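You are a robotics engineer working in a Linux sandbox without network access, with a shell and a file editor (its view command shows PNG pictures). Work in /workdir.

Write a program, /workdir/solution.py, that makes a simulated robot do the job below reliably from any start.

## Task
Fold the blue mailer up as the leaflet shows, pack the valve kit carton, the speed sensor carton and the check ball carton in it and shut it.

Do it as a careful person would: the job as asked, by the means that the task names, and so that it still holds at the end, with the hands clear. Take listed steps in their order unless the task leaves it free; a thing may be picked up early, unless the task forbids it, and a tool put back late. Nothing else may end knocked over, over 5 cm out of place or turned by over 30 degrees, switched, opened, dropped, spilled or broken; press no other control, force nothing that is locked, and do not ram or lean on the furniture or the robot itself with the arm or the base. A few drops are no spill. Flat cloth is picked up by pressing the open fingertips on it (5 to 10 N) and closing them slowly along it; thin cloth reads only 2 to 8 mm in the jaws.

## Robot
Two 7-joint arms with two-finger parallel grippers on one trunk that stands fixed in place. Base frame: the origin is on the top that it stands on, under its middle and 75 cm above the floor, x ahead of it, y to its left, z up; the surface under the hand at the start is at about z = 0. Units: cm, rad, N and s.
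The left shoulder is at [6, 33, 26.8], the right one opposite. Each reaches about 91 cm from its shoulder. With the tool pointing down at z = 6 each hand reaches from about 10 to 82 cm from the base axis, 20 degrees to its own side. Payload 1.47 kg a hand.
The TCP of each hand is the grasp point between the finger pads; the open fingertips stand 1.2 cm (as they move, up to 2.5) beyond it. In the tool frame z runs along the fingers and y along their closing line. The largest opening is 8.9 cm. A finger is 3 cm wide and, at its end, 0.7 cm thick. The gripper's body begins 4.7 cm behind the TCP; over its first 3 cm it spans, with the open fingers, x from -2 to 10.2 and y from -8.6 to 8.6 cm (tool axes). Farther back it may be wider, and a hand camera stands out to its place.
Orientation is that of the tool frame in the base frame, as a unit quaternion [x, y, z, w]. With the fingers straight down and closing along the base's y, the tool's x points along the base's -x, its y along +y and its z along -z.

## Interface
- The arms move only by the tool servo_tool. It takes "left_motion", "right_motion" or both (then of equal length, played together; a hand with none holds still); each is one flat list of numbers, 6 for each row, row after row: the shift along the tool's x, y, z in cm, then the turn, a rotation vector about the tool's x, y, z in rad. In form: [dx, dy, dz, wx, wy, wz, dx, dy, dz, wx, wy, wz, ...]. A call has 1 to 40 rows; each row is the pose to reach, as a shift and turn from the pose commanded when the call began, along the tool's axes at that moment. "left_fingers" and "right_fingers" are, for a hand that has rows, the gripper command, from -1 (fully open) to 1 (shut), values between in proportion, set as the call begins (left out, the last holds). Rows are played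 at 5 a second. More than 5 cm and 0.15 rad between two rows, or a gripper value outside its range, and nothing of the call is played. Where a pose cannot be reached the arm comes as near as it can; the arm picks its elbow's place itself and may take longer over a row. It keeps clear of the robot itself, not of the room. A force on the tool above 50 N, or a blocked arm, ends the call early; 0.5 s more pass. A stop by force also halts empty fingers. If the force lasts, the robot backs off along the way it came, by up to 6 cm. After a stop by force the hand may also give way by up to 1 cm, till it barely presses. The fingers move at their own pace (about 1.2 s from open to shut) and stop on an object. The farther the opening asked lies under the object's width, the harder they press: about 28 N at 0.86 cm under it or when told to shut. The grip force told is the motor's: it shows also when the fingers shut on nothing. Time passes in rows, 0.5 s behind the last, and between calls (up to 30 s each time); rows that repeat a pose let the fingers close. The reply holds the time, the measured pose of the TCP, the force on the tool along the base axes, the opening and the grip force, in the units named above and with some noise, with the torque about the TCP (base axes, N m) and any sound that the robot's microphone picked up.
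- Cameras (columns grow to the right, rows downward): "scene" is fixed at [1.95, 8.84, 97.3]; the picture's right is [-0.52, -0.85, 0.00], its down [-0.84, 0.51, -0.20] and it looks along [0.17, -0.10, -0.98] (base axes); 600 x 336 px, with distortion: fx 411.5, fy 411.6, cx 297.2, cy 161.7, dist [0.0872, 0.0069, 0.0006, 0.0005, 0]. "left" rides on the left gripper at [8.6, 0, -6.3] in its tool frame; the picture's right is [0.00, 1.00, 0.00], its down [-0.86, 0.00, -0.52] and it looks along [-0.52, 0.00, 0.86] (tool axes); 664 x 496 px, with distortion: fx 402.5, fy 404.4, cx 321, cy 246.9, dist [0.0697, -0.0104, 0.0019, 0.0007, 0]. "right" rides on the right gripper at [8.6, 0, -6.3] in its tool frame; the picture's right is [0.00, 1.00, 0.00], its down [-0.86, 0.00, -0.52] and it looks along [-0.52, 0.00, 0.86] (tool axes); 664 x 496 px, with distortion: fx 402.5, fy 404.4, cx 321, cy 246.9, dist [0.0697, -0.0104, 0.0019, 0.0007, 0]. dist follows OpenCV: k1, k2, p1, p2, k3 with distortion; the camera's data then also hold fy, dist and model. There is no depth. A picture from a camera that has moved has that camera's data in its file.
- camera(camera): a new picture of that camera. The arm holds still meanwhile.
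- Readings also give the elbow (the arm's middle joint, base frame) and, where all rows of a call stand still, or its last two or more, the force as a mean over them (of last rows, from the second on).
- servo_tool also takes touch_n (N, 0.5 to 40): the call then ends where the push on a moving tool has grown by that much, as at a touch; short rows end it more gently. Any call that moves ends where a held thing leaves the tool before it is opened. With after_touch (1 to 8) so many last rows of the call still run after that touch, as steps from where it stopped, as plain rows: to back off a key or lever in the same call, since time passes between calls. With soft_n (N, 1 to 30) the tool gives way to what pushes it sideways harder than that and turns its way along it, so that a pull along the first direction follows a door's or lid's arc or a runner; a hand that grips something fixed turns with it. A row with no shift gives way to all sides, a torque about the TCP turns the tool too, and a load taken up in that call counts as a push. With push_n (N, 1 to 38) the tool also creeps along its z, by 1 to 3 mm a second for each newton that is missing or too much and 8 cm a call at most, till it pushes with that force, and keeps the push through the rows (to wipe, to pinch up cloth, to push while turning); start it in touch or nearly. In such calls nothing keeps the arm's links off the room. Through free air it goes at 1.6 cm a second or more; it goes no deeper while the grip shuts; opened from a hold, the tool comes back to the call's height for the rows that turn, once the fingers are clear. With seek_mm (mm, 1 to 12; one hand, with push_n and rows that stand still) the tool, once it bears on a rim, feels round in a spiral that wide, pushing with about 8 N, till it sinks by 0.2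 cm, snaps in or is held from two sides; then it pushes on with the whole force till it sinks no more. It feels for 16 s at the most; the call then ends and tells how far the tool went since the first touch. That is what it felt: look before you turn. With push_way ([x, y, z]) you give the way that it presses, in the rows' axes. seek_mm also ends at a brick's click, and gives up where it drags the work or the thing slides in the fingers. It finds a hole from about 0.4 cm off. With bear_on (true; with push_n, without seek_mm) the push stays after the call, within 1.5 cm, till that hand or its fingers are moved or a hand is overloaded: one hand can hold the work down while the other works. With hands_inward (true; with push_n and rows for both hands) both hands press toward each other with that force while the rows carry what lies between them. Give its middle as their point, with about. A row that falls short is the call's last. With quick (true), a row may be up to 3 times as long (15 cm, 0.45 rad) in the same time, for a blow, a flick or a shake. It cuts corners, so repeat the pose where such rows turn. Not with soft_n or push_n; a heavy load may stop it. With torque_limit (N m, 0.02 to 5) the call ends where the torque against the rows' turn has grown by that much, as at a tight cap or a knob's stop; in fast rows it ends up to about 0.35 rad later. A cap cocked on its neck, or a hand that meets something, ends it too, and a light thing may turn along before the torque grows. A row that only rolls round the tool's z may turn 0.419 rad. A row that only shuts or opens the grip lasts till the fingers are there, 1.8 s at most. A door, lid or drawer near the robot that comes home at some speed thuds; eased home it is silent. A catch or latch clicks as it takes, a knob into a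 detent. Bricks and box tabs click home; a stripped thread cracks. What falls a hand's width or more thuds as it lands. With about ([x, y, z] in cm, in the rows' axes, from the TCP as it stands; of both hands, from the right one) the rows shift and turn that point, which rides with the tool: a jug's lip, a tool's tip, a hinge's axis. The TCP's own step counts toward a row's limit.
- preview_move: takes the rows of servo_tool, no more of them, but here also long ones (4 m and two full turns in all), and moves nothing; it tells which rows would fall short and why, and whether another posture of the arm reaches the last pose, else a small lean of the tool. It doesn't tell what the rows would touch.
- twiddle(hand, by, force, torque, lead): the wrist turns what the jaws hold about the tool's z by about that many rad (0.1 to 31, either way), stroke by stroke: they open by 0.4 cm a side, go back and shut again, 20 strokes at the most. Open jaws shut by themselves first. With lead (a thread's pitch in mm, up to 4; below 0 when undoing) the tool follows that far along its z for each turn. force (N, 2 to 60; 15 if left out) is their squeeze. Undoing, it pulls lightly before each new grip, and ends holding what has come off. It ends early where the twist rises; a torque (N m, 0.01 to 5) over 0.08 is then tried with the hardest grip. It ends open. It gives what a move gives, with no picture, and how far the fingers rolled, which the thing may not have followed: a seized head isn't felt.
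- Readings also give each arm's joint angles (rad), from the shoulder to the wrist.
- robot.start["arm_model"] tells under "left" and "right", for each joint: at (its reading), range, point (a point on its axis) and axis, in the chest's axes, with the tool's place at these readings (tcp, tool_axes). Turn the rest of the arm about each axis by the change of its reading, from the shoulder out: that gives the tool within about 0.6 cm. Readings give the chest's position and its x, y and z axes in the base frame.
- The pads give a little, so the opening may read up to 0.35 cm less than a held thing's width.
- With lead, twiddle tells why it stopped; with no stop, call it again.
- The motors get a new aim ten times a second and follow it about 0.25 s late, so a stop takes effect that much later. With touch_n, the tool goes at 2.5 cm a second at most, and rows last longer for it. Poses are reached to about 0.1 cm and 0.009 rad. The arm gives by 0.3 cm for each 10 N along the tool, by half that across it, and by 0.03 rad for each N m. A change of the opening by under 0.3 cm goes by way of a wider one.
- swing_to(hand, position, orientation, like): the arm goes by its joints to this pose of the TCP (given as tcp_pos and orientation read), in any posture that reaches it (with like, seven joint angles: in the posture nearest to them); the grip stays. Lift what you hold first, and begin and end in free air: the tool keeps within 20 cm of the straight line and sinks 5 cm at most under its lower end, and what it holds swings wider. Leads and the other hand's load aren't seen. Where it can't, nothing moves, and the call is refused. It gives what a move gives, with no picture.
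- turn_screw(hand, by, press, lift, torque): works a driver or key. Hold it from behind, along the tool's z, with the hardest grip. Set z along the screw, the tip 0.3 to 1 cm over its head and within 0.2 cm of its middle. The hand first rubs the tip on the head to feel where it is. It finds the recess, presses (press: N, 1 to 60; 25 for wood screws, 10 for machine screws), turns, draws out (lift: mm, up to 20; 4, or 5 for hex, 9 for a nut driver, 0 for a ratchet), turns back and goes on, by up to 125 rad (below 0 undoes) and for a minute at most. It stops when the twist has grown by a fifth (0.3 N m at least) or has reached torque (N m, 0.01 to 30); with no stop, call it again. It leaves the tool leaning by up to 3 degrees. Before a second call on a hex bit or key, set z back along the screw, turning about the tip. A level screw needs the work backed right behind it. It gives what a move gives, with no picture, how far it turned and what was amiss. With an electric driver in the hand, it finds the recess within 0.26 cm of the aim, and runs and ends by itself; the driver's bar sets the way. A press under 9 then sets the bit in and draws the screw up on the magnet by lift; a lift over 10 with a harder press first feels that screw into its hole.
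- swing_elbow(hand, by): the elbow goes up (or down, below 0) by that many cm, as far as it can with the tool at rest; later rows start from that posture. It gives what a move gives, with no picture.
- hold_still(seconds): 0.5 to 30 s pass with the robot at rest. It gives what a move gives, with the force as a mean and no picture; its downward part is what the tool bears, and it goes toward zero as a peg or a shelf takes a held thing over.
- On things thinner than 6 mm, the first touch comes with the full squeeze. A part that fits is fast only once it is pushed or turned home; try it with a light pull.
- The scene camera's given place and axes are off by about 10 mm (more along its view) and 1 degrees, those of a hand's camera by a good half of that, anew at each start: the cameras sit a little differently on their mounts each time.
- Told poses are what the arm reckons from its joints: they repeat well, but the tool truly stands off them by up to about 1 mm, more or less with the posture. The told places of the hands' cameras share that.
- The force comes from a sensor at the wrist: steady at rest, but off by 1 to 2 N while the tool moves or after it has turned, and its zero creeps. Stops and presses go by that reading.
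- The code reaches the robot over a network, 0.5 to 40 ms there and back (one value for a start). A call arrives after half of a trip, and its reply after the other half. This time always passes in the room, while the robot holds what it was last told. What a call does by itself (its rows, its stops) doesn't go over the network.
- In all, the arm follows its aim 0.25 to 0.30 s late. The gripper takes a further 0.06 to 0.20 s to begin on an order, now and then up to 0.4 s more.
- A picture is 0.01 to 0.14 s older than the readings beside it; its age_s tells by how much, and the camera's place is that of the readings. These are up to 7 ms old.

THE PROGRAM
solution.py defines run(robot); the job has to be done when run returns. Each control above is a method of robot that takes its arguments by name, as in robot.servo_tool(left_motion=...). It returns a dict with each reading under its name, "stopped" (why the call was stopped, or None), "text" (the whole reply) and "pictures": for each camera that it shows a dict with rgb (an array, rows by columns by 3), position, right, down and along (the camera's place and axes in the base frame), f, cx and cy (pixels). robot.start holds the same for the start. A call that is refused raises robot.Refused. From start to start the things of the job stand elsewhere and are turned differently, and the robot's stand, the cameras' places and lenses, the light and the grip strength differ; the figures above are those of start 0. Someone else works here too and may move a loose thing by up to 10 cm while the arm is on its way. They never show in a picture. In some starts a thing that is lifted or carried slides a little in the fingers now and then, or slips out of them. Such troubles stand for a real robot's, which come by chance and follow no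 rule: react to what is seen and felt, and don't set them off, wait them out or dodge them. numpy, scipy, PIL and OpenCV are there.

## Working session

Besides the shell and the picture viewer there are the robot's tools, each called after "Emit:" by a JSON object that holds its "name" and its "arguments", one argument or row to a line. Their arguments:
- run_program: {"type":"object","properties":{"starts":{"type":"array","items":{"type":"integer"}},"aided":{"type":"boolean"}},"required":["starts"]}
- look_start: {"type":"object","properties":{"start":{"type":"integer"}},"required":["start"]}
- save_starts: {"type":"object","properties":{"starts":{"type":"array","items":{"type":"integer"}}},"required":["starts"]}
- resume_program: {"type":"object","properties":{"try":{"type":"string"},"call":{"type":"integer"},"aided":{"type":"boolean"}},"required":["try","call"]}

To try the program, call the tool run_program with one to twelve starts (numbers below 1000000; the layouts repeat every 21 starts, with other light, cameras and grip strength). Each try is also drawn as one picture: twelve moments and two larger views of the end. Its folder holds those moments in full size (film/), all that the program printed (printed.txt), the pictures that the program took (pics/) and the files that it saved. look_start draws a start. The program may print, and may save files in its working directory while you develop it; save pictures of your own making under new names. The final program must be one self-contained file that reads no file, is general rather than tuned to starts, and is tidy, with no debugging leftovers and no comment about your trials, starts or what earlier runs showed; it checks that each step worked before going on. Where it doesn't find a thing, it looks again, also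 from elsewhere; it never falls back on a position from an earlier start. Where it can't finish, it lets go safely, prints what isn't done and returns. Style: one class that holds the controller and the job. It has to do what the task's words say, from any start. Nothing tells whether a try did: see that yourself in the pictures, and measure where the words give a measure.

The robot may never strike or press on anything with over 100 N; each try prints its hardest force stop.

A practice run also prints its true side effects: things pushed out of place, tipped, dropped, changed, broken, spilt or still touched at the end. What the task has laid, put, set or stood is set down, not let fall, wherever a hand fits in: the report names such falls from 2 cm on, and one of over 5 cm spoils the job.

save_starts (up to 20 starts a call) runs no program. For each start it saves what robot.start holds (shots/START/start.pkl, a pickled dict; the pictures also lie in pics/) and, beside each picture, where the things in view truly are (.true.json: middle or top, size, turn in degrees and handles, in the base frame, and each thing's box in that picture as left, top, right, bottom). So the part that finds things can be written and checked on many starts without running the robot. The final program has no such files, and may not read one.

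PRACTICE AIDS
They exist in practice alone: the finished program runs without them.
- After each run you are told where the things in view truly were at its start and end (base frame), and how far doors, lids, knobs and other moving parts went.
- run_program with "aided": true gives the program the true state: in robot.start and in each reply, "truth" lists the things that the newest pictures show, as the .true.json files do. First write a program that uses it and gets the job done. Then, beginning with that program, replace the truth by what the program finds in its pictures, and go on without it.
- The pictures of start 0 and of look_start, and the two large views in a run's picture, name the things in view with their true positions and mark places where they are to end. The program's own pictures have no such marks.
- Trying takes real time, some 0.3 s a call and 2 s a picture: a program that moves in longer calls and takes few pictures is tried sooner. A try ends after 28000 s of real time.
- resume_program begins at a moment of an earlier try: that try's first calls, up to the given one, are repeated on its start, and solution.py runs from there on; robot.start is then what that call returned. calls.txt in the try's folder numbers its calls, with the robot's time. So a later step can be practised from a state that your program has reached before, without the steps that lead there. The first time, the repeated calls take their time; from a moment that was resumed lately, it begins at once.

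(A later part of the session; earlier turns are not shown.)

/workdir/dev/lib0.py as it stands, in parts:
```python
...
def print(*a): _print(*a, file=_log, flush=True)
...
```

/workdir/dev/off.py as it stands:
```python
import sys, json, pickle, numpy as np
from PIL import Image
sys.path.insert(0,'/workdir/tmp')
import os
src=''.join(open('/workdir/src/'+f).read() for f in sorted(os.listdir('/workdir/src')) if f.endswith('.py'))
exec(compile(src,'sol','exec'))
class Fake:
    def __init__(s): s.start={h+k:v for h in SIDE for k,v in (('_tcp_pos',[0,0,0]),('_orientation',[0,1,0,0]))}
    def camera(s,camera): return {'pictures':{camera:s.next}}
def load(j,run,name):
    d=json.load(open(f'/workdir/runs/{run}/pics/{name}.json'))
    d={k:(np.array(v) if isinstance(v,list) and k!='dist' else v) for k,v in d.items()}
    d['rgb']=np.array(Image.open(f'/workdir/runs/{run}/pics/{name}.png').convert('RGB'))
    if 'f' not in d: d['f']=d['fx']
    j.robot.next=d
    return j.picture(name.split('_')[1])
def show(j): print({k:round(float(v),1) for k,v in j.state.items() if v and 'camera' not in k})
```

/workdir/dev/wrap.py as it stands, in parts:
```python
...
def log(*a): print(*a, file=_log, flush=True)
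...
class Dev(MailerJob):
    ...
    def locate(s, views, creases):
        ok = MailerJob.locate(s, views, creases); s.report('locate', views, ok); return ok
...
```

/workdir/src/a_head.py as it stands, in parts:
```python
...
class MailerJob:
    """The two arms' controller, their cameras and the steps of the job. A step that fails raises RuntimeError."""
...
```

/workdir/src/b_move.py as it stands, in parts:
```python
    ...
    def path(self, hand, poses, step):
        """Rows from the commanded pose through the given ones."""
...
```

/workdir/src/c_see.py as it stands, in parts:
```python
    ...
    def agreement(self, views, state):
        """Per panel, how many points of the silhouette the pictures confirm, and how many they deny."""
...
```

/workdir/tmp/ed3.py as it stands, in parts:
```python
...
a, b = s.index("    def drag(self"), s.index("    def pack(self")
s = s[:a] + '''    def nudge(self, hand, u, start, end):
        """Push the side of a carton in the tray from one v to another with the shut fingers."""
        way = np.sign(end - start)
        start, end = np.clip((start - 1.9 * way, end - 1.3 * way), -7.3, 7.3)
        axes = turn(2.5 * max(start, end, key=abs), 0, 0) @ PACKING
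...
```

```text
truly, parts that move: blue mailer tuck flap turns from 90 (shut) to 0 (open) degrees: 0 at the start, 0 to 89.2 on the way, 4.2 at the end; blue mailer right lid wing turns from 90 (shut) to 0 (open) degrees: 0 at the start, 0 to 0.4 on the way, 0.1 at the end; blue mailer lid turns from 90 (shut) to 0 (open) degrees: 0 at the start, -0.1 to 4.3 on the way, 0.3 at the end; blue mailer left lid wing turns from 90 (shut) to 0 (open) degrees: 0 at the start, 0 to 0.5 on the way, 0.2 at the end; blue mailer left back ear turns from 90 (shut) to 0 (open) degrees: -0 at the start, -27.6 to 147.8 on the way, 76 at the end; blue mailer left inner wall turns from 90 (shut) to 0 (open) degrees: -0 at the start, -0 to -0 on the way, -0 at the end; blue mailer right back ear turns from 90 (shut) to 0 (open) degrees: -0 at the start, -27.6 to 148.4 on the way, 73.9 at the end; blue mailer back wall turns from 90 (shut) to 0 (open) degrees: -0 at the start, -0 to 147.5 on the way, 72.7 at the end
Setback in the step "lay the blank out": INJECT
Setback in the step "fold the right side wall": INJECT
Setback in the step "fold the right side wall": the mailer is not to be found
Setback in the step "fold the right side wall": the mailer is not to be found
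Not done: fold the right side wall, fold the left side wall, pack the valve kit carton, pack the speed sensor carton, pack the check ball carton, fold the wings and the flap, shut the lid.

start 129: the program ran to its end; ended at 712 s after 301 calls; force stops 0; side effects: none; picture: runs/097_start129/film.png
truly, at the start (base frame, cm): blue mailer middle [7.4, -16.5, 0.2], turned -98.0 degrees; valve kit carton middle [37.7, 21.1, 0.9], turned 109.0 degrees; blue mailer inside top [7.8, -16.5, 0.3], turned -98.0 degrees; speed sensor carton middle [24.8, -39.0, 0.9], turned -95.0 degrees; check ball carton middle [12.6, -48.0, 0.8], turned 12.0 degrees; leaflet middle [50.1, -7.0, 13.3], turned -93.0 degrees; blue mailer left lid wing middle [25.7, -8.5, 0.2], turned to 0.0 degrees (shut 90.0, open 0.0); blue mailer tuck flap middle [32.1, -20.1, 0.2], turned to 0.0 degrees (shut 90.0, open 0.0); blue mailer lid middle [24.2, -18.9, 0.2], turned to 0.0 degrees (shut 90.0, open 0.0); blue mailer left back ear middle [17.4, -6.4, 0.2], turned to 0.0 degrees (shut 90.0, open 0.0); blue mailer back wall middle [15.9, -17.7, 0.2], turned to -0.0 degrees (shut 90.0, open 0.0); blue mailer left wall top middle [9.7, -0.7, 0.2], turned to -0.0 degrees (shut 90.0, open 0.0); blue mailer left outer wall middle [9.2, -4.1, 0.2], turned to 0.0 degrees (shut 90.0, open 0.0); blue mailer left inner wall middle [10.2, 2.7, 0.2], turned to -0.0 degrees (shut 90.0, open 0.0)
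truly, at the end (base frame, cm): blue mailer middle [29.0, -4.9, 0.2], turned -90.0 degrees; valve kit carton middle [31.6, 33.7, 0.9], turned -30.0 degrees; blue mailer inside top [29.4, -4.9, 0.3], turned -90.0 degrees; speed sensor carton middle [24.8, -39.0, 0.9], turned -95.0 degrees; blue mailer tuck flap middle [35.8, -4.9, 19.7], turned to 4.0 degrees (shut 90.0, open 0.0); blue mailer right lid wing middle [35.3, -15.5, 11.7], turned to 0.3 degrees (shut 90.0, open 0.0); blue mailer lid middle [35.3, -4.9, 11.7], turned to 0.4 degrees (shut 90.0, open 0.0); blue mailer right wall top middle [29.0, -13.9, 6.5], turned to 83.3 degrees (shut 90.0, open 0.0); blue mailer left inner wall middle [29.0, 7.4, 8.4], turned to 7.9 degrees (shut 90.0, open 0.0); blue mailer left lid wing middle [35.4, 5.6, 11.7], turned to -0.0 degrees (shut 90.0, open 0.0); blue mailer right inner wall middle [29.0, -13.6, 3.4], turned to 96.0 degrees (shut 90.0, open 0.0); blue mailer right outer wall middle [29.0, -14.3, 3.3], turned to 89.6 degrees (shut 90.0, open 0.0); blue mailer right front ear middle [25.8, -13.9, 3.3], turned to 89.5 degrees (shut 90.0, open 0.0); blue mailer right back ear middle [32.2, -13.9, 3.4], turned to 89.4 degrees (shut 90.0, open 0.0); blue mailer left wall top middle [29.0, 8.5, 5.2], turned to 53.7 degrees (shut 90.0, open 0.0); blue mailer front wall middle [23.4, -4.9, 3.3], turned to 87.3 degrees (shut 90.0, open 0.0)
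truly, parts that move: blue mailer left lid wing turns from 90 (shut) to 0 (open) degrees: 0 at the start, 0 to 0.3 on the way, -0 at the end; blue mailer tuck flap turns from 90 (shut) to 0 (open) degrees: 0 at the start, -0.1 to 89.3 on the way, 4 at the end; blue mailer lid turns from 90 (shut) to 0 (open) degrees: 0 at the start, -0.5 to 4.5 on the way, 0.4 at the end; blue mailer left back ear turns from 90 (shut) to 0 (open) degrees: 0 at the start, -30.1 to 146.3 on the way, 81.9 at the end; blue mailer back wall turns from 90 (shut) to 0 (open) degrees: -0 at the start, -0.1 to 148.5 on the way, 85.1 at the end; blue mailer left wall top turns from 90 (shut) to 0 (open) degrees: -0 at the start, -0.1 to 96.1 on the way, 53.7 at the end; blue mailer left outer wall turns from 90 (shut) to 0 (open) degrees: 0 at the start, 0 to 90.4 on the way, 48.4 at the end; blue mailer left inner wall turns from 90 (shut) to 0 (open) degrees: -0 at the start, -0 to 20.2 on the way, 7.9 at the end
Setback in the step "fold the left ears": INJECT
Setback in the step "fold the left side wall": INJECT
Setback in the step "fold the left side wall": the mailer is not to be found
Setback in the step "fold the left side wall": the mailer is not to be found
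Not done: fold the left side wall, pack the valve kit carton, pack the speed sensor carton, pack the check ball carton, fold the wings and the flap, shut the lid.

start 130: the program ran to its end; ended at 358 s after 155 calls; force stops 0; side effects: none; picture: runs/097_start130/film.png
truly, at the start (base frame, cm): blue mailer middle [11.3, 15.6, 0.2], turned -97.0 degrees; valve kit carton middle [24.6, 45.2, 0.9], turned 72.0 degrees; blue mailer inside top [11.7, 15.5, 0.3], turned -97.0 degrees; speed sensor carton middle [13.0, -15.1, 0.9], turned -73.0 degrees; check ball carton middle [28.3, -10.8, 0.8], turned 61.0 degrees; leaflet middle [51.6, 21.7, 13.3], turned -91.0 degrees; blue mailer tuck flap middle [36.1, 12.6, 0.2], turned to 0.0 degrees (shut 90.0, open 0.0); blue mailer right lid wing middle [26.9, 3.1, 0.2], turned to 0.0 degrees (shut 90.0, open 0.0); blue mailer left lid wing middle [29.4, 24.0, 0.2], turned to 0.0 degrees (shut 90.0, open 0.0); blue mailer lid middle [28.1, 13.5, 0.2], turned to 0.0 degrees (shut 90.0, open 0.0); blue mailer left back ear middle [21.0, 25.9, 0.2], turned to -0.0 degrees (shut 90.0, open 0.0); blue mailer left inner wall middle [13.6, 34.8, 0.2], turned to -0.0 degrees (shut 90.0, open 0.0); blue mailer right back ear middle [18.3, 3.3, 0.2], turned to -0.0 degrees (shut 90.0, open 0.0); blue mailer left wall top middle [13.2, 31.4, 0.2], turned to -0.0 degrees (shut 90.0, open 0.0); blue mailer back wall middle [19.8, 14.5, 0.2], turned to -0.0 degrees (shut 90.0, open 0.0); blue mailer left outer wall middle [12.8, 28.0, 0.2], turned to 0.0 degrees (shut 90.0, open 0.0)
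truly, at the end (base frame, cm): blue mailer middle [28.6, 4.1, 0.2], turned -71.0 degrees; blue mailer inside top [29.0, 4.2, 0.3], turned -71.0 degrees; blue mailer tuck flap middle [44.6, 9.6, 16.0], turned to 4.9 degrees (shut 90.0, open 0.0); blue mailer lid middle [40.2, 8.1, 9.4], turned to 0.4 degrees (shut 90.0, open 0.0); blue mailer left lid wing middle [36.8, 18.0, 9.5], turned to 0.5 degrees (shut 90.0, open 0.0); blue mailer right lid wing middle [43.7, -1.9, 9.5], turned to 0.3 degrees (shut 90.0, open 0.0); blue mailer back wall middle [35.5, 6.5, 2.7], turned to 53.3 degrees (shut 90.0, open 0.0); blue mailer right front ear middle [26.1, -8.8, 2.9], turned to 0.3 degrees (shut 90.0, open 0.0); blue mailer left back ear middle [31.8, 17.2, 2.6], turned to 0.2 degrees (shut 90.0, open 0.0); leaflet middle [51.6, 21.7, 13.3], turned -91.0 degrees; blue mailer right back ear middle [39.1, -4.3, 2.6], turned to 0.2 degrees (shut 90.0, open 0.0); blue mailer front wall middle [22.3, 2.0, 3.0], turned to 65.9 degrees (shut 90.0, open 0.0); blue mailer left front ear middle [18.7, 12.7, 2.9], turned to 0.1 degrees (shut 90.0, open 0.0); blue mailer left outer wall middle [24.6, 15.9, 0.2], turned to -0.0 degrees (shut 90.0, open 0.0); blue mailer right inner wall middle [34.9, -14.2, 0.2], turned to 0.4 degrees (shut 90.0, open 0.0); blue mailer right wall top middle [33.8, -11.0, 0.2], turned to -0.4 degrees (shut 90.0, open 0.0)
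truly, parts that move: blue mailer tuck flap turns from 90 (shut) to 0 (open) degrees: 0 at the start, -0.1 to 89.2 on the way, 4.9 at the end; blue mailer right lid wing turns from 90 (shut) to 0 (open) degrees: 0 at the start, 0 to 0.3 on the way, 0.3 at the end; blue mailer left lid wing turns from 90 (shut) to 0 (open) degrees: 0 at the start, 0 to 0.6 on the way, 0.5 at the end; blue mailer lid turns from 90 (shut) to 0 (open) degrees: 0 at the start, 0 to 4.3 on the way, 0.4 at the end; blue mailer left back ear turns from 90 (shut) to 0 (open) degrees: -0 at the start, -0 to 0.2 on the way, 0.2 at the end; blue mailer left inner wall turns from 90 (shut) to 0 (open) degrees: -0 at the start, -0 to -0 on the way, 0 at the end; blue mailer right back ear turns from 90 (shut) to 0 (open) degrees: -0 at the start, -0 to 0.3 on the way, 0.2 at the end; blue mailer left wall top turns from 90 (shut) to 0 (open) degrees: -0 at the start, -0 to -0 on the way, 0 at the end
Setback in the step "fold the front wall": INJECT
Setback in the step "fold the front wall": the mailer is not to be found
Setback in the step "fold the front wall": the mailer is not to be found
Not done: fold the front wall, fold the back wall, fold the left ears, fold the right ears, fold the right side wall, fold the left side wall, pack the valve kit carton, pack the speed sensor carton, pack the check ball carton, fold the wings and the flap, shut the lid.

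start 131: the program ran to its end; ended at 364 s after 166 calls; force stops 0; side effects: none; picture: runs/097_start131/film.png
truly, at the start (base frame, cm): blue mailer middle [12.0, 14.6, 0.2], turned -98.0 degrees; valve kit carton middle [31.0, 44.3, 0.9], turned 118.0 degrees; blue mailer inside top [12.4, 14.5, 0.3], turned -98.0 degrees; speed sensor carton middle [25.7, -13.6, 0.9], turned -97.0 degrees; check ball carton middle [8.6, -13.8, 0.8], turned -161.0 degrees; leaflet middle [50.5, 15.9, 13.3], turned -83.0 degrees; blue mailer tuck flap middle [36.8, 11.1, 0.2], turned to 0.0 degrees (shut 90.0, open 0.0); blue mailer right lid wing middle [27.4, 1.8, 0.2], turned to 0.0 degrees (shut 90.0, open 0.0); blue mailer lid middle [28.8, 12.2, 0.2], turned to 0.0 degrees (shut 90.0, open 0.0); blue mailer left lid wing middle [30.3, 22.7, 0.2], turned to 0.0 degrees (shut 90.0, open 0.0); blue mailer right back ear middle [18.8, 2.2, 0.2], turned to -0.0 degrees (shut 90.0, open 0.0); blue mailer back wall middle [20.5, 13.4, 0.2], turned to -0.0 degrees (shut 90.0, open 0.0); blue mailer left back ear middle [21.9, 24.7, 0.2], turned to -0.0 degrees (shut 90.0, open 0.0); blue mailer left inner wall middle [14.7, 33.8, 0.2], turned to -0.0 degrees (shut 90.0, open 0.0)
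truly, at the end (base frame, cm): blue mailer middle [27.3, 2.9, 0.2], turned -74.0 degrees; valve kit carton middle [31.0, 44.3, 0.9], turned 118.0 degrees; blue mailer inside top [27.7, 3.1, 0.3], turned -74.0 degrees; check ball carton middle [27.1, -38.0, 0.8], turned -150.0 degrees; blue mailer tuck flap middle [43.9, 7.7, 15.7], turned to 4.9 degrees (shut 90.0, open 0.0); blue mailer lid middle [39.3, 6.4, 9.3], turned to 0.4 degrees (shut 90.0, open 0.0); blue mailer left lid wing middle [36.4, 16.5, 9.3], turned to 0.6 degrees (shut 90.0, open 0.0); blue mailer right lid wing middle [42.3, -3.7, 9.3], turned to 0.9 degrees (shut 90.0, open 0.0); leaflet middle [50.5, 15.9, 13.3], turned -83.0 degrees; blue mailer back wall middle [34.4, 5.0, 2.6], turned to 51.9 degrees (shut 90.0, open 0.0); blue mailer right front ear middle [24.5, -9.7, 3.1], turned to -12.2 degrees (shut 90.0, open 0.0); blue mailer left back ear middle [31.1, 15.9, 2.5], turned to 0.2 degrees (shut 90.0, open 0.0); blue mailer right back ear middle [37.5, -6.0, 2.5], turned to 0.5 degrees (shut 90.0, open 0.0); blue mailer front wall middle [21.8, 1.3, 3.3], turned to 83.3 degrees (shut 90.0, open 0.0); blue mailer right inner wall middle [32.7, -15.7, 0.2], turned to 0.3 degrees (shut 90.0, open 0.0); blue mailer right wall top middle [31.8, -12.4, 0.2], turned to -0.4 degrees (shut 90.0, open 0.0)
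truly, parts that move: blue mailer tuck flap turns from 90 (shut) to 0 (open) degrees: 0 at the start, 0 to 89.3 on the way, 4.9 at the end; blue mailer right lid wing turns from 90 (shut) to 0 (open) degrees: 0 at the start, 0 to 1 on the way, 0.9 at the end; blue mailer lid turns from 90 (shut) to 0 (open) degrees: 0 at the start, 0 to 5.2 on the way, 0.4 at the end; blue mailer left lid wing turns from 90 (shut) to 0 (open) degrees: 0 at the start, 0 to 0.6 on the way, 0.6 at the end; blue mailer right back ear turns from 90 (shut) to 0 (open) degrees: -0 at the start, -0 to 0.5 on the way, 0.5 at the end; blue mailer back wall turns from 90 (shut) to 0 (open) degrees: -0 at the start, -0 to 58 on the way, 51.9 at the end; blue mailer left back ear turns from 90 (shut) to 0 (open) degrees: -0 at the start, -0 to 0.2 on the way, 0.2 at the end; blue mailer left inner wall turns from 90 (shut) to 0 (open) degrees: -0 at the start, -0 to -0 on the way, -0 at the end
Setback in the step "fold the front wall": INJECT
Setback in the step "fold the front wall": the mailer is not to be found
Setback in the step "fold the front wall": the mailer is not to be found
Not done: fold the front wall, fold the back wall, fold the left ears, fold the right ears, fold the right side wall, fold the left side wall, pack the valve kit carton, pack the speed sensor carton, pack the check ball carton, fold the wings and the flap, shut the lid.

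start 132: the program ran to its end; ended at 1098 s after 513 calls; force stops 0; side effects: none; picture: runs/097_start132/film.png
truly, at the start (base frame, cm): blue mailer middle [6.3, 16.8, 0.2], turned -80.0 degrees; valve kit carton middle [35.0, 42.3, 0.9], turned -87.0 degrees; speed sensor carton middle [15.9, -14.0, 0.9], turned -92.0 degrees; leaflet middle [51.7, 25.2, 13.3], turned -94.0 degrees; blue mailer tuck flap middle [30.9, 21.1, 0.2], turned to 0.0 degrees (shut 90.0, open 0.0); blue mailer right lid wing middle [24.8, 9.3, 0.2], turned to 0.0 degrees (shut 90.0, open 0.0); blue mailer lid middle [23.0, 19.7, 0.2], turned to 0.0 degrees (shut 90.0, open 0.0); blue mailer right back ear middle [16.5, 7.0, 0.2], turned to -0.0 degrees (shut 90.0, open 0.0); blue mailer left lid wing middle [21.3, 30.1, 0.2], turned to 0.0 degrees (shut 90.0, open 0.0); blue mailer back wall middle [14.8, 18.3, 0.2], turned to -0.0 degrees (shut 90.0, open 0.0)
truly, at the end (base frame, cm): blue mailer middle [24.7, 0.4, 0.2], turned -91.0 degrees; blue mailer left wall top middle [24.9, 9.5, 6.5], turned to 81.2 degrees (shut 90.0, open 0.0); blue mailer left lid wing middle [25.0, 8.5, 3.9], turned to 94.7 degrees (shut 90.0, open 0.0); blue mailer lid middle [24.7, 0.4, 6.2], turned to 91.3 degrees (shut 90.0, open 0.0); blue mailer left inner wall middle [24.9, 9.1, 3.5], turned to 98.1 degrees (shut 90.0, open 0.0); blue mailer left front ear middle [21.9, 9.5, 3.2], turned to 89.5 degrees (shut 90.0, open 0.0); blue mailer left outer wall middle [24.9, 9.8, 3.3], turned to 89.6 degrees (shut 90.0, open 0.0); blue mailer right wall top middle [24.4, -8.6, 6.5], turned to 80.8 degrees (shut 90.0, open 0.0); blue mailer front wall middle [19.2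, 0.6, 3.3], turned to 89.1 degrees (shut 90.0, open 0.0); blue mailer tuck flap middle [19.5, 0.6, 3.2], turned to 88.3 degrees (shut 90.0, open 0.0); blue mailer right outer wall middle [24.4, -8.9, 3.3], turned to 89.6 degrees (shut 90.0, open 0.0); blue mailer right lid wing middle [24.6, -7.5, 3.9], turned to 97.2 degrees (shut 90.0, open 0.0); blue mailer back wall middle [30.0, 0.3, 3.3], turned to 91.2 degrees (shut 90.0, open 0.0); blue mailer right inner wall middle [24.5, -8.2, 3.5], turned to 98.4 degrees (shut 90.0, open 0.0); blue mailer right front ear middle [21.4, -8.5, 3.2], turned to 89.5 degrees (shut 90.0, open 0.0); leaflet middle [51.7, 25.2, 13.3], turned -94.0 degrees
truly, parts that move: blue mailer tuck flap turns from 90 (shut) to 0 (open) degrees: 0 at the start, 0 to 112.4 on the way, 88.3 at the end; blue mailer right lid wing turns from 90 (shut) to 0 (open) degrees: 0 at the start, 0 to 172 on the way, 97.2 at the end; blue mailer lid turns from 90 (shut) to 0 (open) degrees: 0 at the start, -1.1 to 91.3 on the way, 91.3 at the end; blue mailer right back ear turns from 90 (shut) to 0 (open) degrees: -0 at the start, -31.8 to 146.8 on the way, 89.5 at the end; blue mailer left lid wing turns from 90 (shut) to 0 (open) degrees: 0 at the start, 0 to 172 on the way, 94.7 at the end; blue mailer back wall turns from 90 (shut) to 0 (open) degrees: -0 at the start, -0 to 148.9 on the way, 91.2 at the end; blue mailer left outer wall turns from 90 (shut) to 0 (open) degrees: 0 at the start, 0 to 90.4 on the way, 89.6 at the end; blue mailer right outer wall turns from 90 (shut) to 0 (open) degrees: 0 at the start, -0.1 to 90.4 on the way, 89.6 at the end
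Setback in the step "fold the right side wall": the front wall did not come upright
Setback in the step "pack the check ball carton": INJECT
Setback in the step "fold the wings and the flap": INJECT

start 133: the program ran to its end; ended at 376 s after 163 calls; force stops 0; side effects: none; picture: runs/097_start133/film.png
truly, at the start (base frame, cm): blue mailer middle [9.5, 15.9, 0.2], turned -95.0 degrees; blue mailer inside top [9.9, 15.9, 0.3], turned -95.0 degrees; check ball carton middle [1.0, -13.1, 0.8], turned -116.0 degrees; leaflet middle [50.9, 19.9, 13.3], turned -95.0 degrees; blue mailer tuck flap middle [34.4, 13.7, 0.2], turned to 0.0 degrees (shut 90.0, open 0.0); blue mailer right lid wing middle [25.4, 3.9, 0.2], turned to 0.0 degrees (shut 90.0, open 0.0); blue mailer lid middle [26.4, 14.4, 0.2], turned to 0.0 degrees (shut 90.0, open 0.0); blue mailer left lid wing middle [27.3, 24.9, 0.2], turned to 0.0 degrees (shut 90.0, open 0.0); blue mailer right back ear middle [16.9, 3.8, 0.2], turned to -0.0 degrees (shut 90.0, open 0.0); blue mailer back wall middle [18.0, 15.1, 0.2], turned to -0.0 degrees (shut 90.0, open 0.0); blue mailer left back ear middle [18.9, 26.5, 0.2], turned to -0.0 degrees (shut 90.0, open 0.0)
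truly, at the end (base frame, cm): blue mailer middle [15.9, 1.7, 0.2], turned -103.0 degrees; valve kit carton middle [11.2, 45.1, 0.9], turned -135.0 degrees; blue mailer inside top [16.2, 1.6, 0.3], turned -103.0 degrees; speed sensor carton middle [33.2, -33.4, 0.9], turned 30.0 degrees; check ball carton middle [26.9, -37.9, 0.8], turned 120.0 degrees; blue mailer right lid wing middle [21.7, -10.5, 11.3], turned to 0.2 degrees (shut 90.0, open 0.0); blue mailer tuck flap middle [25.8, -0.7, 19.1], turned to 4.2 degrees (shut 90.0, open 0.0); blue mailer left lid wing middle [26.5, 10.0, 11.3], turned to 0.1 degrees (shut 90.0, open 0.0); blue mailer lid middle [24.1, -0.2, 11.3], turned to 1.3 degrees (shut 90.0, open 0.0); blue mailer left front ear middle [12.1, 14.1, 3.1], turned to -19.7 degrees (shut 90.0, open 0.0); blue mailer right back ear middle [19.4, -10.8, 3.0], turned to -1.2 degrees (shut 90.0, open 0.0); blue mailer left back ear middle [24.5, 11.3, 3.0], turned to -1.3 degrees (shut 90.0, open 0.0); blue mailer left wall top middle [19.5, 17.2, 0.2], turned to 0.0 degrees (shut 90.0, open 0.0); blue mailer left outer wall middle [18.7, 13.8, 0.2], turned to 0.0 degrees (shut 90.0, open 0.0); blue mailer left inner wall middle [20.3, 20.6, 0.2], turned to -0.0 degrees (shut 90.0, open 0.0); blue mailer front wall middle [10.3, 3.0, 3.3], turned to 85.2 degrees (shut 90.0, open 0.0)
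truly, parts that move: blue mailer tuck flap turns from 90 (shut) to 0 (open) degrees: 0 at the start, 0 to 89 on the way, 4.2 at the end; blue mailer right lid wing turns from 90 (shut) to 0 (open) degrees: 0 at the start, 0 to 0.3 on the way, 0.2 at the end; blue mailer lid turns from 90 (shut) to 0 (open) degrees: 0 at the start, -0.1 to 4.3 on the way, 1.3 at the end; blue mailer left lid wing turns from 90 (shut) to 0 (open) degrees: 0 at the start, 0 to 0.1 on the way, 0.1 at the end; blue mailer right back ear turns from 90 (shut) to 0 (open) degrees: -0 at the start, -1.3 to 0.2 on the way, -1.2 at the end; blue mailer back wall turns from 90 (shut) to 0 (open) degrees: -0 at the start, -0.1 to 135 on the way, 74.2 at the end; blue mailer left back ear turns from 90 (shut) to 0 (open) degrees: -0 at the start, -1.3 to 0.1 on the way, -1.3 at the end; blue mailer left inner wall turns from 90 (shut) to 0 (open) degrees: -0 at the start, -0 to -0 on the way, -0 at the end
Setback in the step "fold the back wall": INJECT
Setback in the step "fold the back wall": the mailer is not to be found
Setback in the step "fold the back wall": the mailer is not to be found
Not done: fold the back wall, fold the left ears, fold the right ears, fold the right side wall, fold the left side wall, pack the valve kit carton, pack the speed sensor carton, pack the check ball carton, fold the wings and the flap, shut the lid.

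start 134: the program ran to its end; ended at 952 s after 446 calls; force stops 0; side effects: none; picture: runs/097_start134/film.png
truly, at the start (base frame, cm): blue mailer middle [5.9, -16.9, 0.2], turned -78.0 degrees; valve kit carton middle [25.3, 8.0, 0.9], turned 21.0 degrees; blue mailer inside top [6.3, -16.9, 0.3], turned -78.0 degrees; speed sensor carton middle [18.5, -43.2, 0.9], turned 104.0 degrees; check ball carton middle [28.2, -38.7, 0.8], turned -108.0 degrees; leaflet middle [49.6, -12.9, 13.3], turned -96.0 degrees; blue mailer tuck flap middle [30.4, -11.9, 0.2], turned to 0.0 degrees (shut 90.0, open 0.0); blue mailer lid middle [22.5, -13.5, 0.2], turned to 0.0 degrees (shut 90.0, open 0.0); blue mailer left lid wing middle [20.4, -3.2, 0.2], turned to 0.0 degrees (shut 90.0, open 0.0); blue mailer right lid wing middle [24.6, -23.8, 0.2], turned to 0.0 degrees (shut 90.0, open 0.0)
truly, at the end (base frame, cm): blue mailer middle [24.6, 0.7, 0.2], turned -91.0 degrees; blue mailer left wall top middle [24.7, 9.8, 6.5], turned to 80.8 degrees (shut 90.0, open 0.0); blue mailer left lid wing middle [24.8, 8.7, 3.9], turned to 95.8 degrees (shut 90.0, open 0.0); blue mailer lid middle [24.6, 0.7, 6.2], turned to 91.3 degrees (shut 90.0, open 0.0); blue mailer left inner wall middle [24.7, 9.4, 3.5], turned to 98.4 degrees (shut 90.0, open 0.0); blue mailer left front ear middle [21.6, 9.8, 3.2], turned to 89.5 degrees (shut 90.0, open 0.0); blue mailer left outer wall middle [24.7, 10.1, 3.3], turned to 89.6 degrees (shut 90.0, open 0.0); blue mailer right wall top middle [24.4, -8.3, 6.5], turned to 81.5 degrees (shut 90.0, open 0.0); blue mailer front wall middle [19.1, 0.8, 3.3], turned to 89.1 degrees (shut 90.0, open 0.0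); blue mailer tuck flap middle [19.4, 0.8, 3.2], turned to 88.3 degrees (shut 90.0, open 0.0); blue mailer right outer wall middle [24.4, -8.6, 3.3], turned to 89.6 degrees (shut 90.0, open 0.0); blue mailer right lid wing middle [24.6, -7.2, 3.9], turned to 97.4 degrees (shut 90.0, open 0.0); blue mailer right inner wall middle [24.4, -7.9, 3.5], turned to 97.8 degrees (shut 90.0, open 0.0); blue mailer back wall middle [29.9, 0.7, 3.3], turned to 91.2 degrees (shut 90.0, open 0.0); blue mailer right front ear middle [21.4, -8.2, 3.2], turned to 89.5 degrees (shut 90.0, open 0.0); leaflet middle [49.6, -12.9, 13.3], turned -96.0 degrees
truly, parts that move: blue mailer tuck flap turns from 90 (shut) to 0 (open) degrees: 0 at the start, 0 to 115.7 on the way, 88.3 at the end; blue mailer lid turns from 90 (shut) to 0 (open) degrees: 0 at the start, -0.8 to 91.3 on the way, 91.3 at the end; blue mailer left lid wing turns from 90 (shut) to 0 (open) degrees: 0 at the start, 0 to 172 on the way, 95.8 at the end; blue mailer right lid wing turns from 90 (shut) to 0 (open) degrees: 0 at the start, 0 to 172 on the way, 97.4 at the end; blue mailer right back ear turns from 90 (shut) to 0 (open) degrees: -0 at the start, -29.7 to 146.4 on the way, 89.5 at the end; blue mailer back wall turns from 90 (shut) to 0 (open) degrees: -0 at the start, -0 to 148.5 on the way, 91.2 at the end; blue mailer right outer wall turns from 90 (shut) to 0 (open) degrees: 0 at the start, -0.5 to 90.4 on the way, 89.6 at the end; blue mailer right inner wall turns from 90 (shut) to 0 (open) degrees: -0 at the start, -0 to 109.2 on the way, 97.8 at the end
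Setback in the step "lift the flap": INJECT
Setback in the step "fold the right ears": INJECT
Setback in the step "fold the wings and the flap": INJECT
```

```bash
cd /workdir
for s in 126 130 131 133 128 129; do echo "## $s"; grep -A14 "^INJECT in" runs/097_start$s/log.txt | tail -15 | grep "INJECT\|^\*\|withdraw" | sed -E 's/<[^ ]*//; s/\. +/ /g; s/ +/ /g' | cut -c1-170; done
cat > tmp/o3.py <<'EOF'
exec(open('/workdir/dev/off.py').read())
import re,glob,os,time
C={126:['back'],133:['back'],130:['front'],131:['front'],128:['right outer','right strip','right inner','front','back'],129:['left outer','left strip','left inner']}
for s,cr in C.items():
    run='097_start%d'%s; L=open(f'/workdir/runs/{run}/log.txt').read().split('\n')
    k=max(i for i,l in enumerate(L) if l.startswith('INJECT in'))
    n=int([l for l in L[k:] if l.startswith('* ')][0].split()[1])
    j=MailerJob(Fake()); j.state=json.load(open(f'/workdir/runs/{run}/t{n:03d}.json'))['state']
    j.locked=pickle.load(open(sorted(glob.glob(f'/workdir/runs/{run}/step*.pkl'))[-1],'rb'))['locked']
    names=sorted(os.path.basename(p)[:-4] for p in glob.glob(f'/workdir/runs/{run}/pics/*.png'))
    pair=[(a,b) for a,b in zip(names,names[1:]) if a.endswith('left') and b.endswith('right') and int(b[:3])==int(a[:3])+1 and n-2<int(a[:3])][0]
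    views=[load(j,run,p) for p in pair]; t=time.time()
    print(s,pair,j.locate(views,dict.fromkeys(cr,(0,100))),round(time.time()-t,1),j.agreement(views,j.state).sum(1)); show(j)
EOF
python3 tmp/o3.py
```

```text
## 126
INJECT in ['fold_back_wall', 'g', 'attempt', 'attempt']
!!!!! RuntimeError('INJECT') 
 142 withdraw:1549 r [ -0.11 -20.41 1.18] F [-0 0 -0.] g 8.04 stopped in row 3 (right hand): the held thing left the tool; the commanded pose is now the measured one
 143 withdraw:1549 r [ 0.15 -20.19 26.39] F [-0 0 -0.] g 8.04 
 144 grip:250 l [ 1.41 -5.16 3.4 ] F [ 1 -0 4.] g 3.0 
 145 withdraw:1549 l [ 1.11 -5.01 25.24] F [ 0 -0 -0.] g 3.0 ERR 0.4/0 J[-0.07 -0.45 0.95 2.13 0.38 1.3 2.49] 
* 153 locate FAILED [ 2 345] [23.99 2.2 10.48] err [4.09 0.1 ] front 84?, back 57?, lid 2/1?, flap 5/4?, Lfe -14?, Lbe 0/-13?, Rfe -14?, Rbe 0/-13?
## 130
INJECT in ['trace', 'trace', 'fold_front_wall', 'g']
!!!!! RuntimeError('INJECT') 
 114 withdraw:1549 r [ -0.07 -20.36 1.79] F [-0 1 0.] g 7.96 stopped in row 3 (right hand): the held thing left the tool; the commanded pose is now the measured one
 115 withdraw:1549 r [ 0.14 -20.28 26.48] F [-0 0 0.] g 7.96 
 116 grip:250 l [-2.93 -4.97 4.34] F [-0 0 0.] g 3.0 
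 117 withdraw:1549 l [-2.85 -4.98 25.62] F [-0 0 0.] g 3.0 
* 125 locate FAILED [ 4 319] [23.24 2.19 12.05] err [-4.54 -0.69] front 23?, back 58?, lid 0/0?, flap 5/5?
## 131
INJECT in ['fold_front_wall', 'g', 'attempt']
!!!!! RuntimeError('INJECT') 
 125 withdraw:1549 r [ -0.05 -20.47 1.34] F [-0 -0 -0.] g 7.96 stopped in row 3 (right hand): the held thing left the tool; the commanded pose is now the measured one
 126 withdraw:1549 r [ 0.35 -20.36 26.45] F [ 0 0 -0.] g 7.96 
 127 grip:250 l [-2.23 -4.93 4.34] F [-0 -0 -0.] g 3.01 
 128 withdraw:1549 l [-2.18 -4.95 25.57] F [0 0 0.] g 3.01 
* 136 locate FAILED [ 17 313] [22.72 1.96 12.15] err [-4.03 -0 ] front 22?, back 57?, lid 0/0?, flap 5/5?, Rfe 0/-12?
## 133
INJECT in ['fold_back_wall', 'g', 'attempt', 'attempt']
!!!!! RuntimeError('INJECT') 
 122 withdraw:1549 r [ 0.11 -20.45 2.06] F [0 0 0.] g 8.83 stopped in row 3 (right hand): the held thing left the tool; the commanded pose is now the measured one
 123 withdraw:1549 r [ 0.31 -20.41 26.44] F [-0 -0 -0.] g 7.99 
 124 grip:250 l [ 2.01 -5.12 4.24] F [-0 -1 2.] g 3.0 
 125 withdraw:1549 l [ 1.96 -5.07 25.52] F [-1 -1 -0.] g 3.0 
* 133 locate FAILED [ 9 316] [23.92 2.34 10.4 ] err [ 4.3 -0.09] front 87, back 56?, lid 1/1?, flap 5/4?, Lfe -20/-20?, Rfe -27?
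## 128
INJECT in ['tuck_side', 'fold_first_side', 'g', 'attempt']
!!!!! RuntimeError('INJECT') 
 225 grip:250 r [-0.04 -7.84 7.29] F [ 0 -0 1.] g 6.77 
 226 withdraw:1549 r [-0.98 -7.88 26.09] F [ 0 0 -0.] g 6.77 
 227 grip:250 l [-0.06 8.79 0.72] F [-1 1 -1.] g 3.01 
 228 withdraw:1549 l [-1.06 8.84 25.43] F [-1 1 -1.] g 3.01 
* 236 locate OK [138 20] [28.97 5.12 0.47] err [-0.01 0.12] front 85, back 83?, lid -1/0?, flap 5/4?, Lfe 88/79, Lbe 88/76, Rfe 81, Rbe 74, Router 86, Rstrip 6/39?, Rinne
## 129
INJECT in ['tuck_side', 'fold_second_side', 'g', 'attempt']
!!!!! RuntimeError('INJECT') 
 232 grip:250 r [ 0.02 -9.11 2.89] F [-0 0 0.] g 3.02 
 233 withdraw:1549 r [-0.95 -9.16 25.55] F [ 0 -0 -0.] g 3.02 
 234 grip:250 l [-0.07 7.23 4.74] F [ 4 -3 2.] g 6.8 
 235 withdraw:1549 l [-1.02 7.25 26.1 ] F [ 4 -4 1.] g 6.8 
* 243 locate OK [85 17] [28.85 -4.96 1.19] err [0.05 0.11] front 90, back 85/85?, lid -0/0?, flap 5/4?, Lfe 78?, Lbe 75, Louter 86/50, Lstrip 6/55?, Linner 6/8, Rfe 90/90
126 ('189_left', '190_right') True 2.7 [189.  43.]
{'x': 17.3, 'y': 1.4, 'yaw': -5.8, 'front': 81.6, 'back': 84.7, 'lid': 1.7, 'flap': 5.0, 'left front ear': -13.0, 'right front ear': -12.1}
133 ('163_left', '164_right') True 3.9 [223.  10.]
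{'x': 15.9, 'y': 1.7, 'yaw': -13.1, 'front': 86.2, 'back': 73.7, 'lid': 2.3, 'flap': 5.0, 'left front ear': -22.5, 'right front ear': -21.6}
130 ('152_left', '153_right') True 4.4 [218.   6.]
{'x': 28.7, 'y': 4.0, 'yaw': 18.8, 'front': 66.6, 'back': 52.9, 'lid': 1.2, 'flap': 5.3}
131 ('167_left', '168_right') True 4.1 [144.  24.]
{'x': 27.3, 'y': 3.0, 'yaw': 16.2, 'front': 81.8, 'back': 51.5, 'lid': 0.8, 'flap': 5.3}
128 ('263_left', '264_right') True 3.4 [109.  24.]
{'x': 29.0, 'y': 5.2, 'yaw': -0.1, 'front': 87.7, 'back': 85.0, 'lid': -0.0, 'flap': 5.0, 'left front ear': 88.0, 'left back ear': 88.0, 'right front ear': 82.2, 'right back ear': 73.8, 'right outer': 85.7, 'right strip': 6.4, 'right inner': 6.5}
129 ('285_left', '286_right') True 5.1 [86. 13.]
{'x': 28.8, 'y': -5.0, 'yaw': 1.2, 'front': 89.7, 'back': 85.1, 'lid': -0.4, 'flap': 5.0, 'left front ear': 78.5, 'left back ear': 74.6, 'left outer': 83.8, 'left strip': 6.4, 'left inner': 6.6, 'right front ear': 90.0, 'right back ear': 90.0, 'right outer': 90.0, 'right strip': 82.0, 'right inner': 98.0}
```

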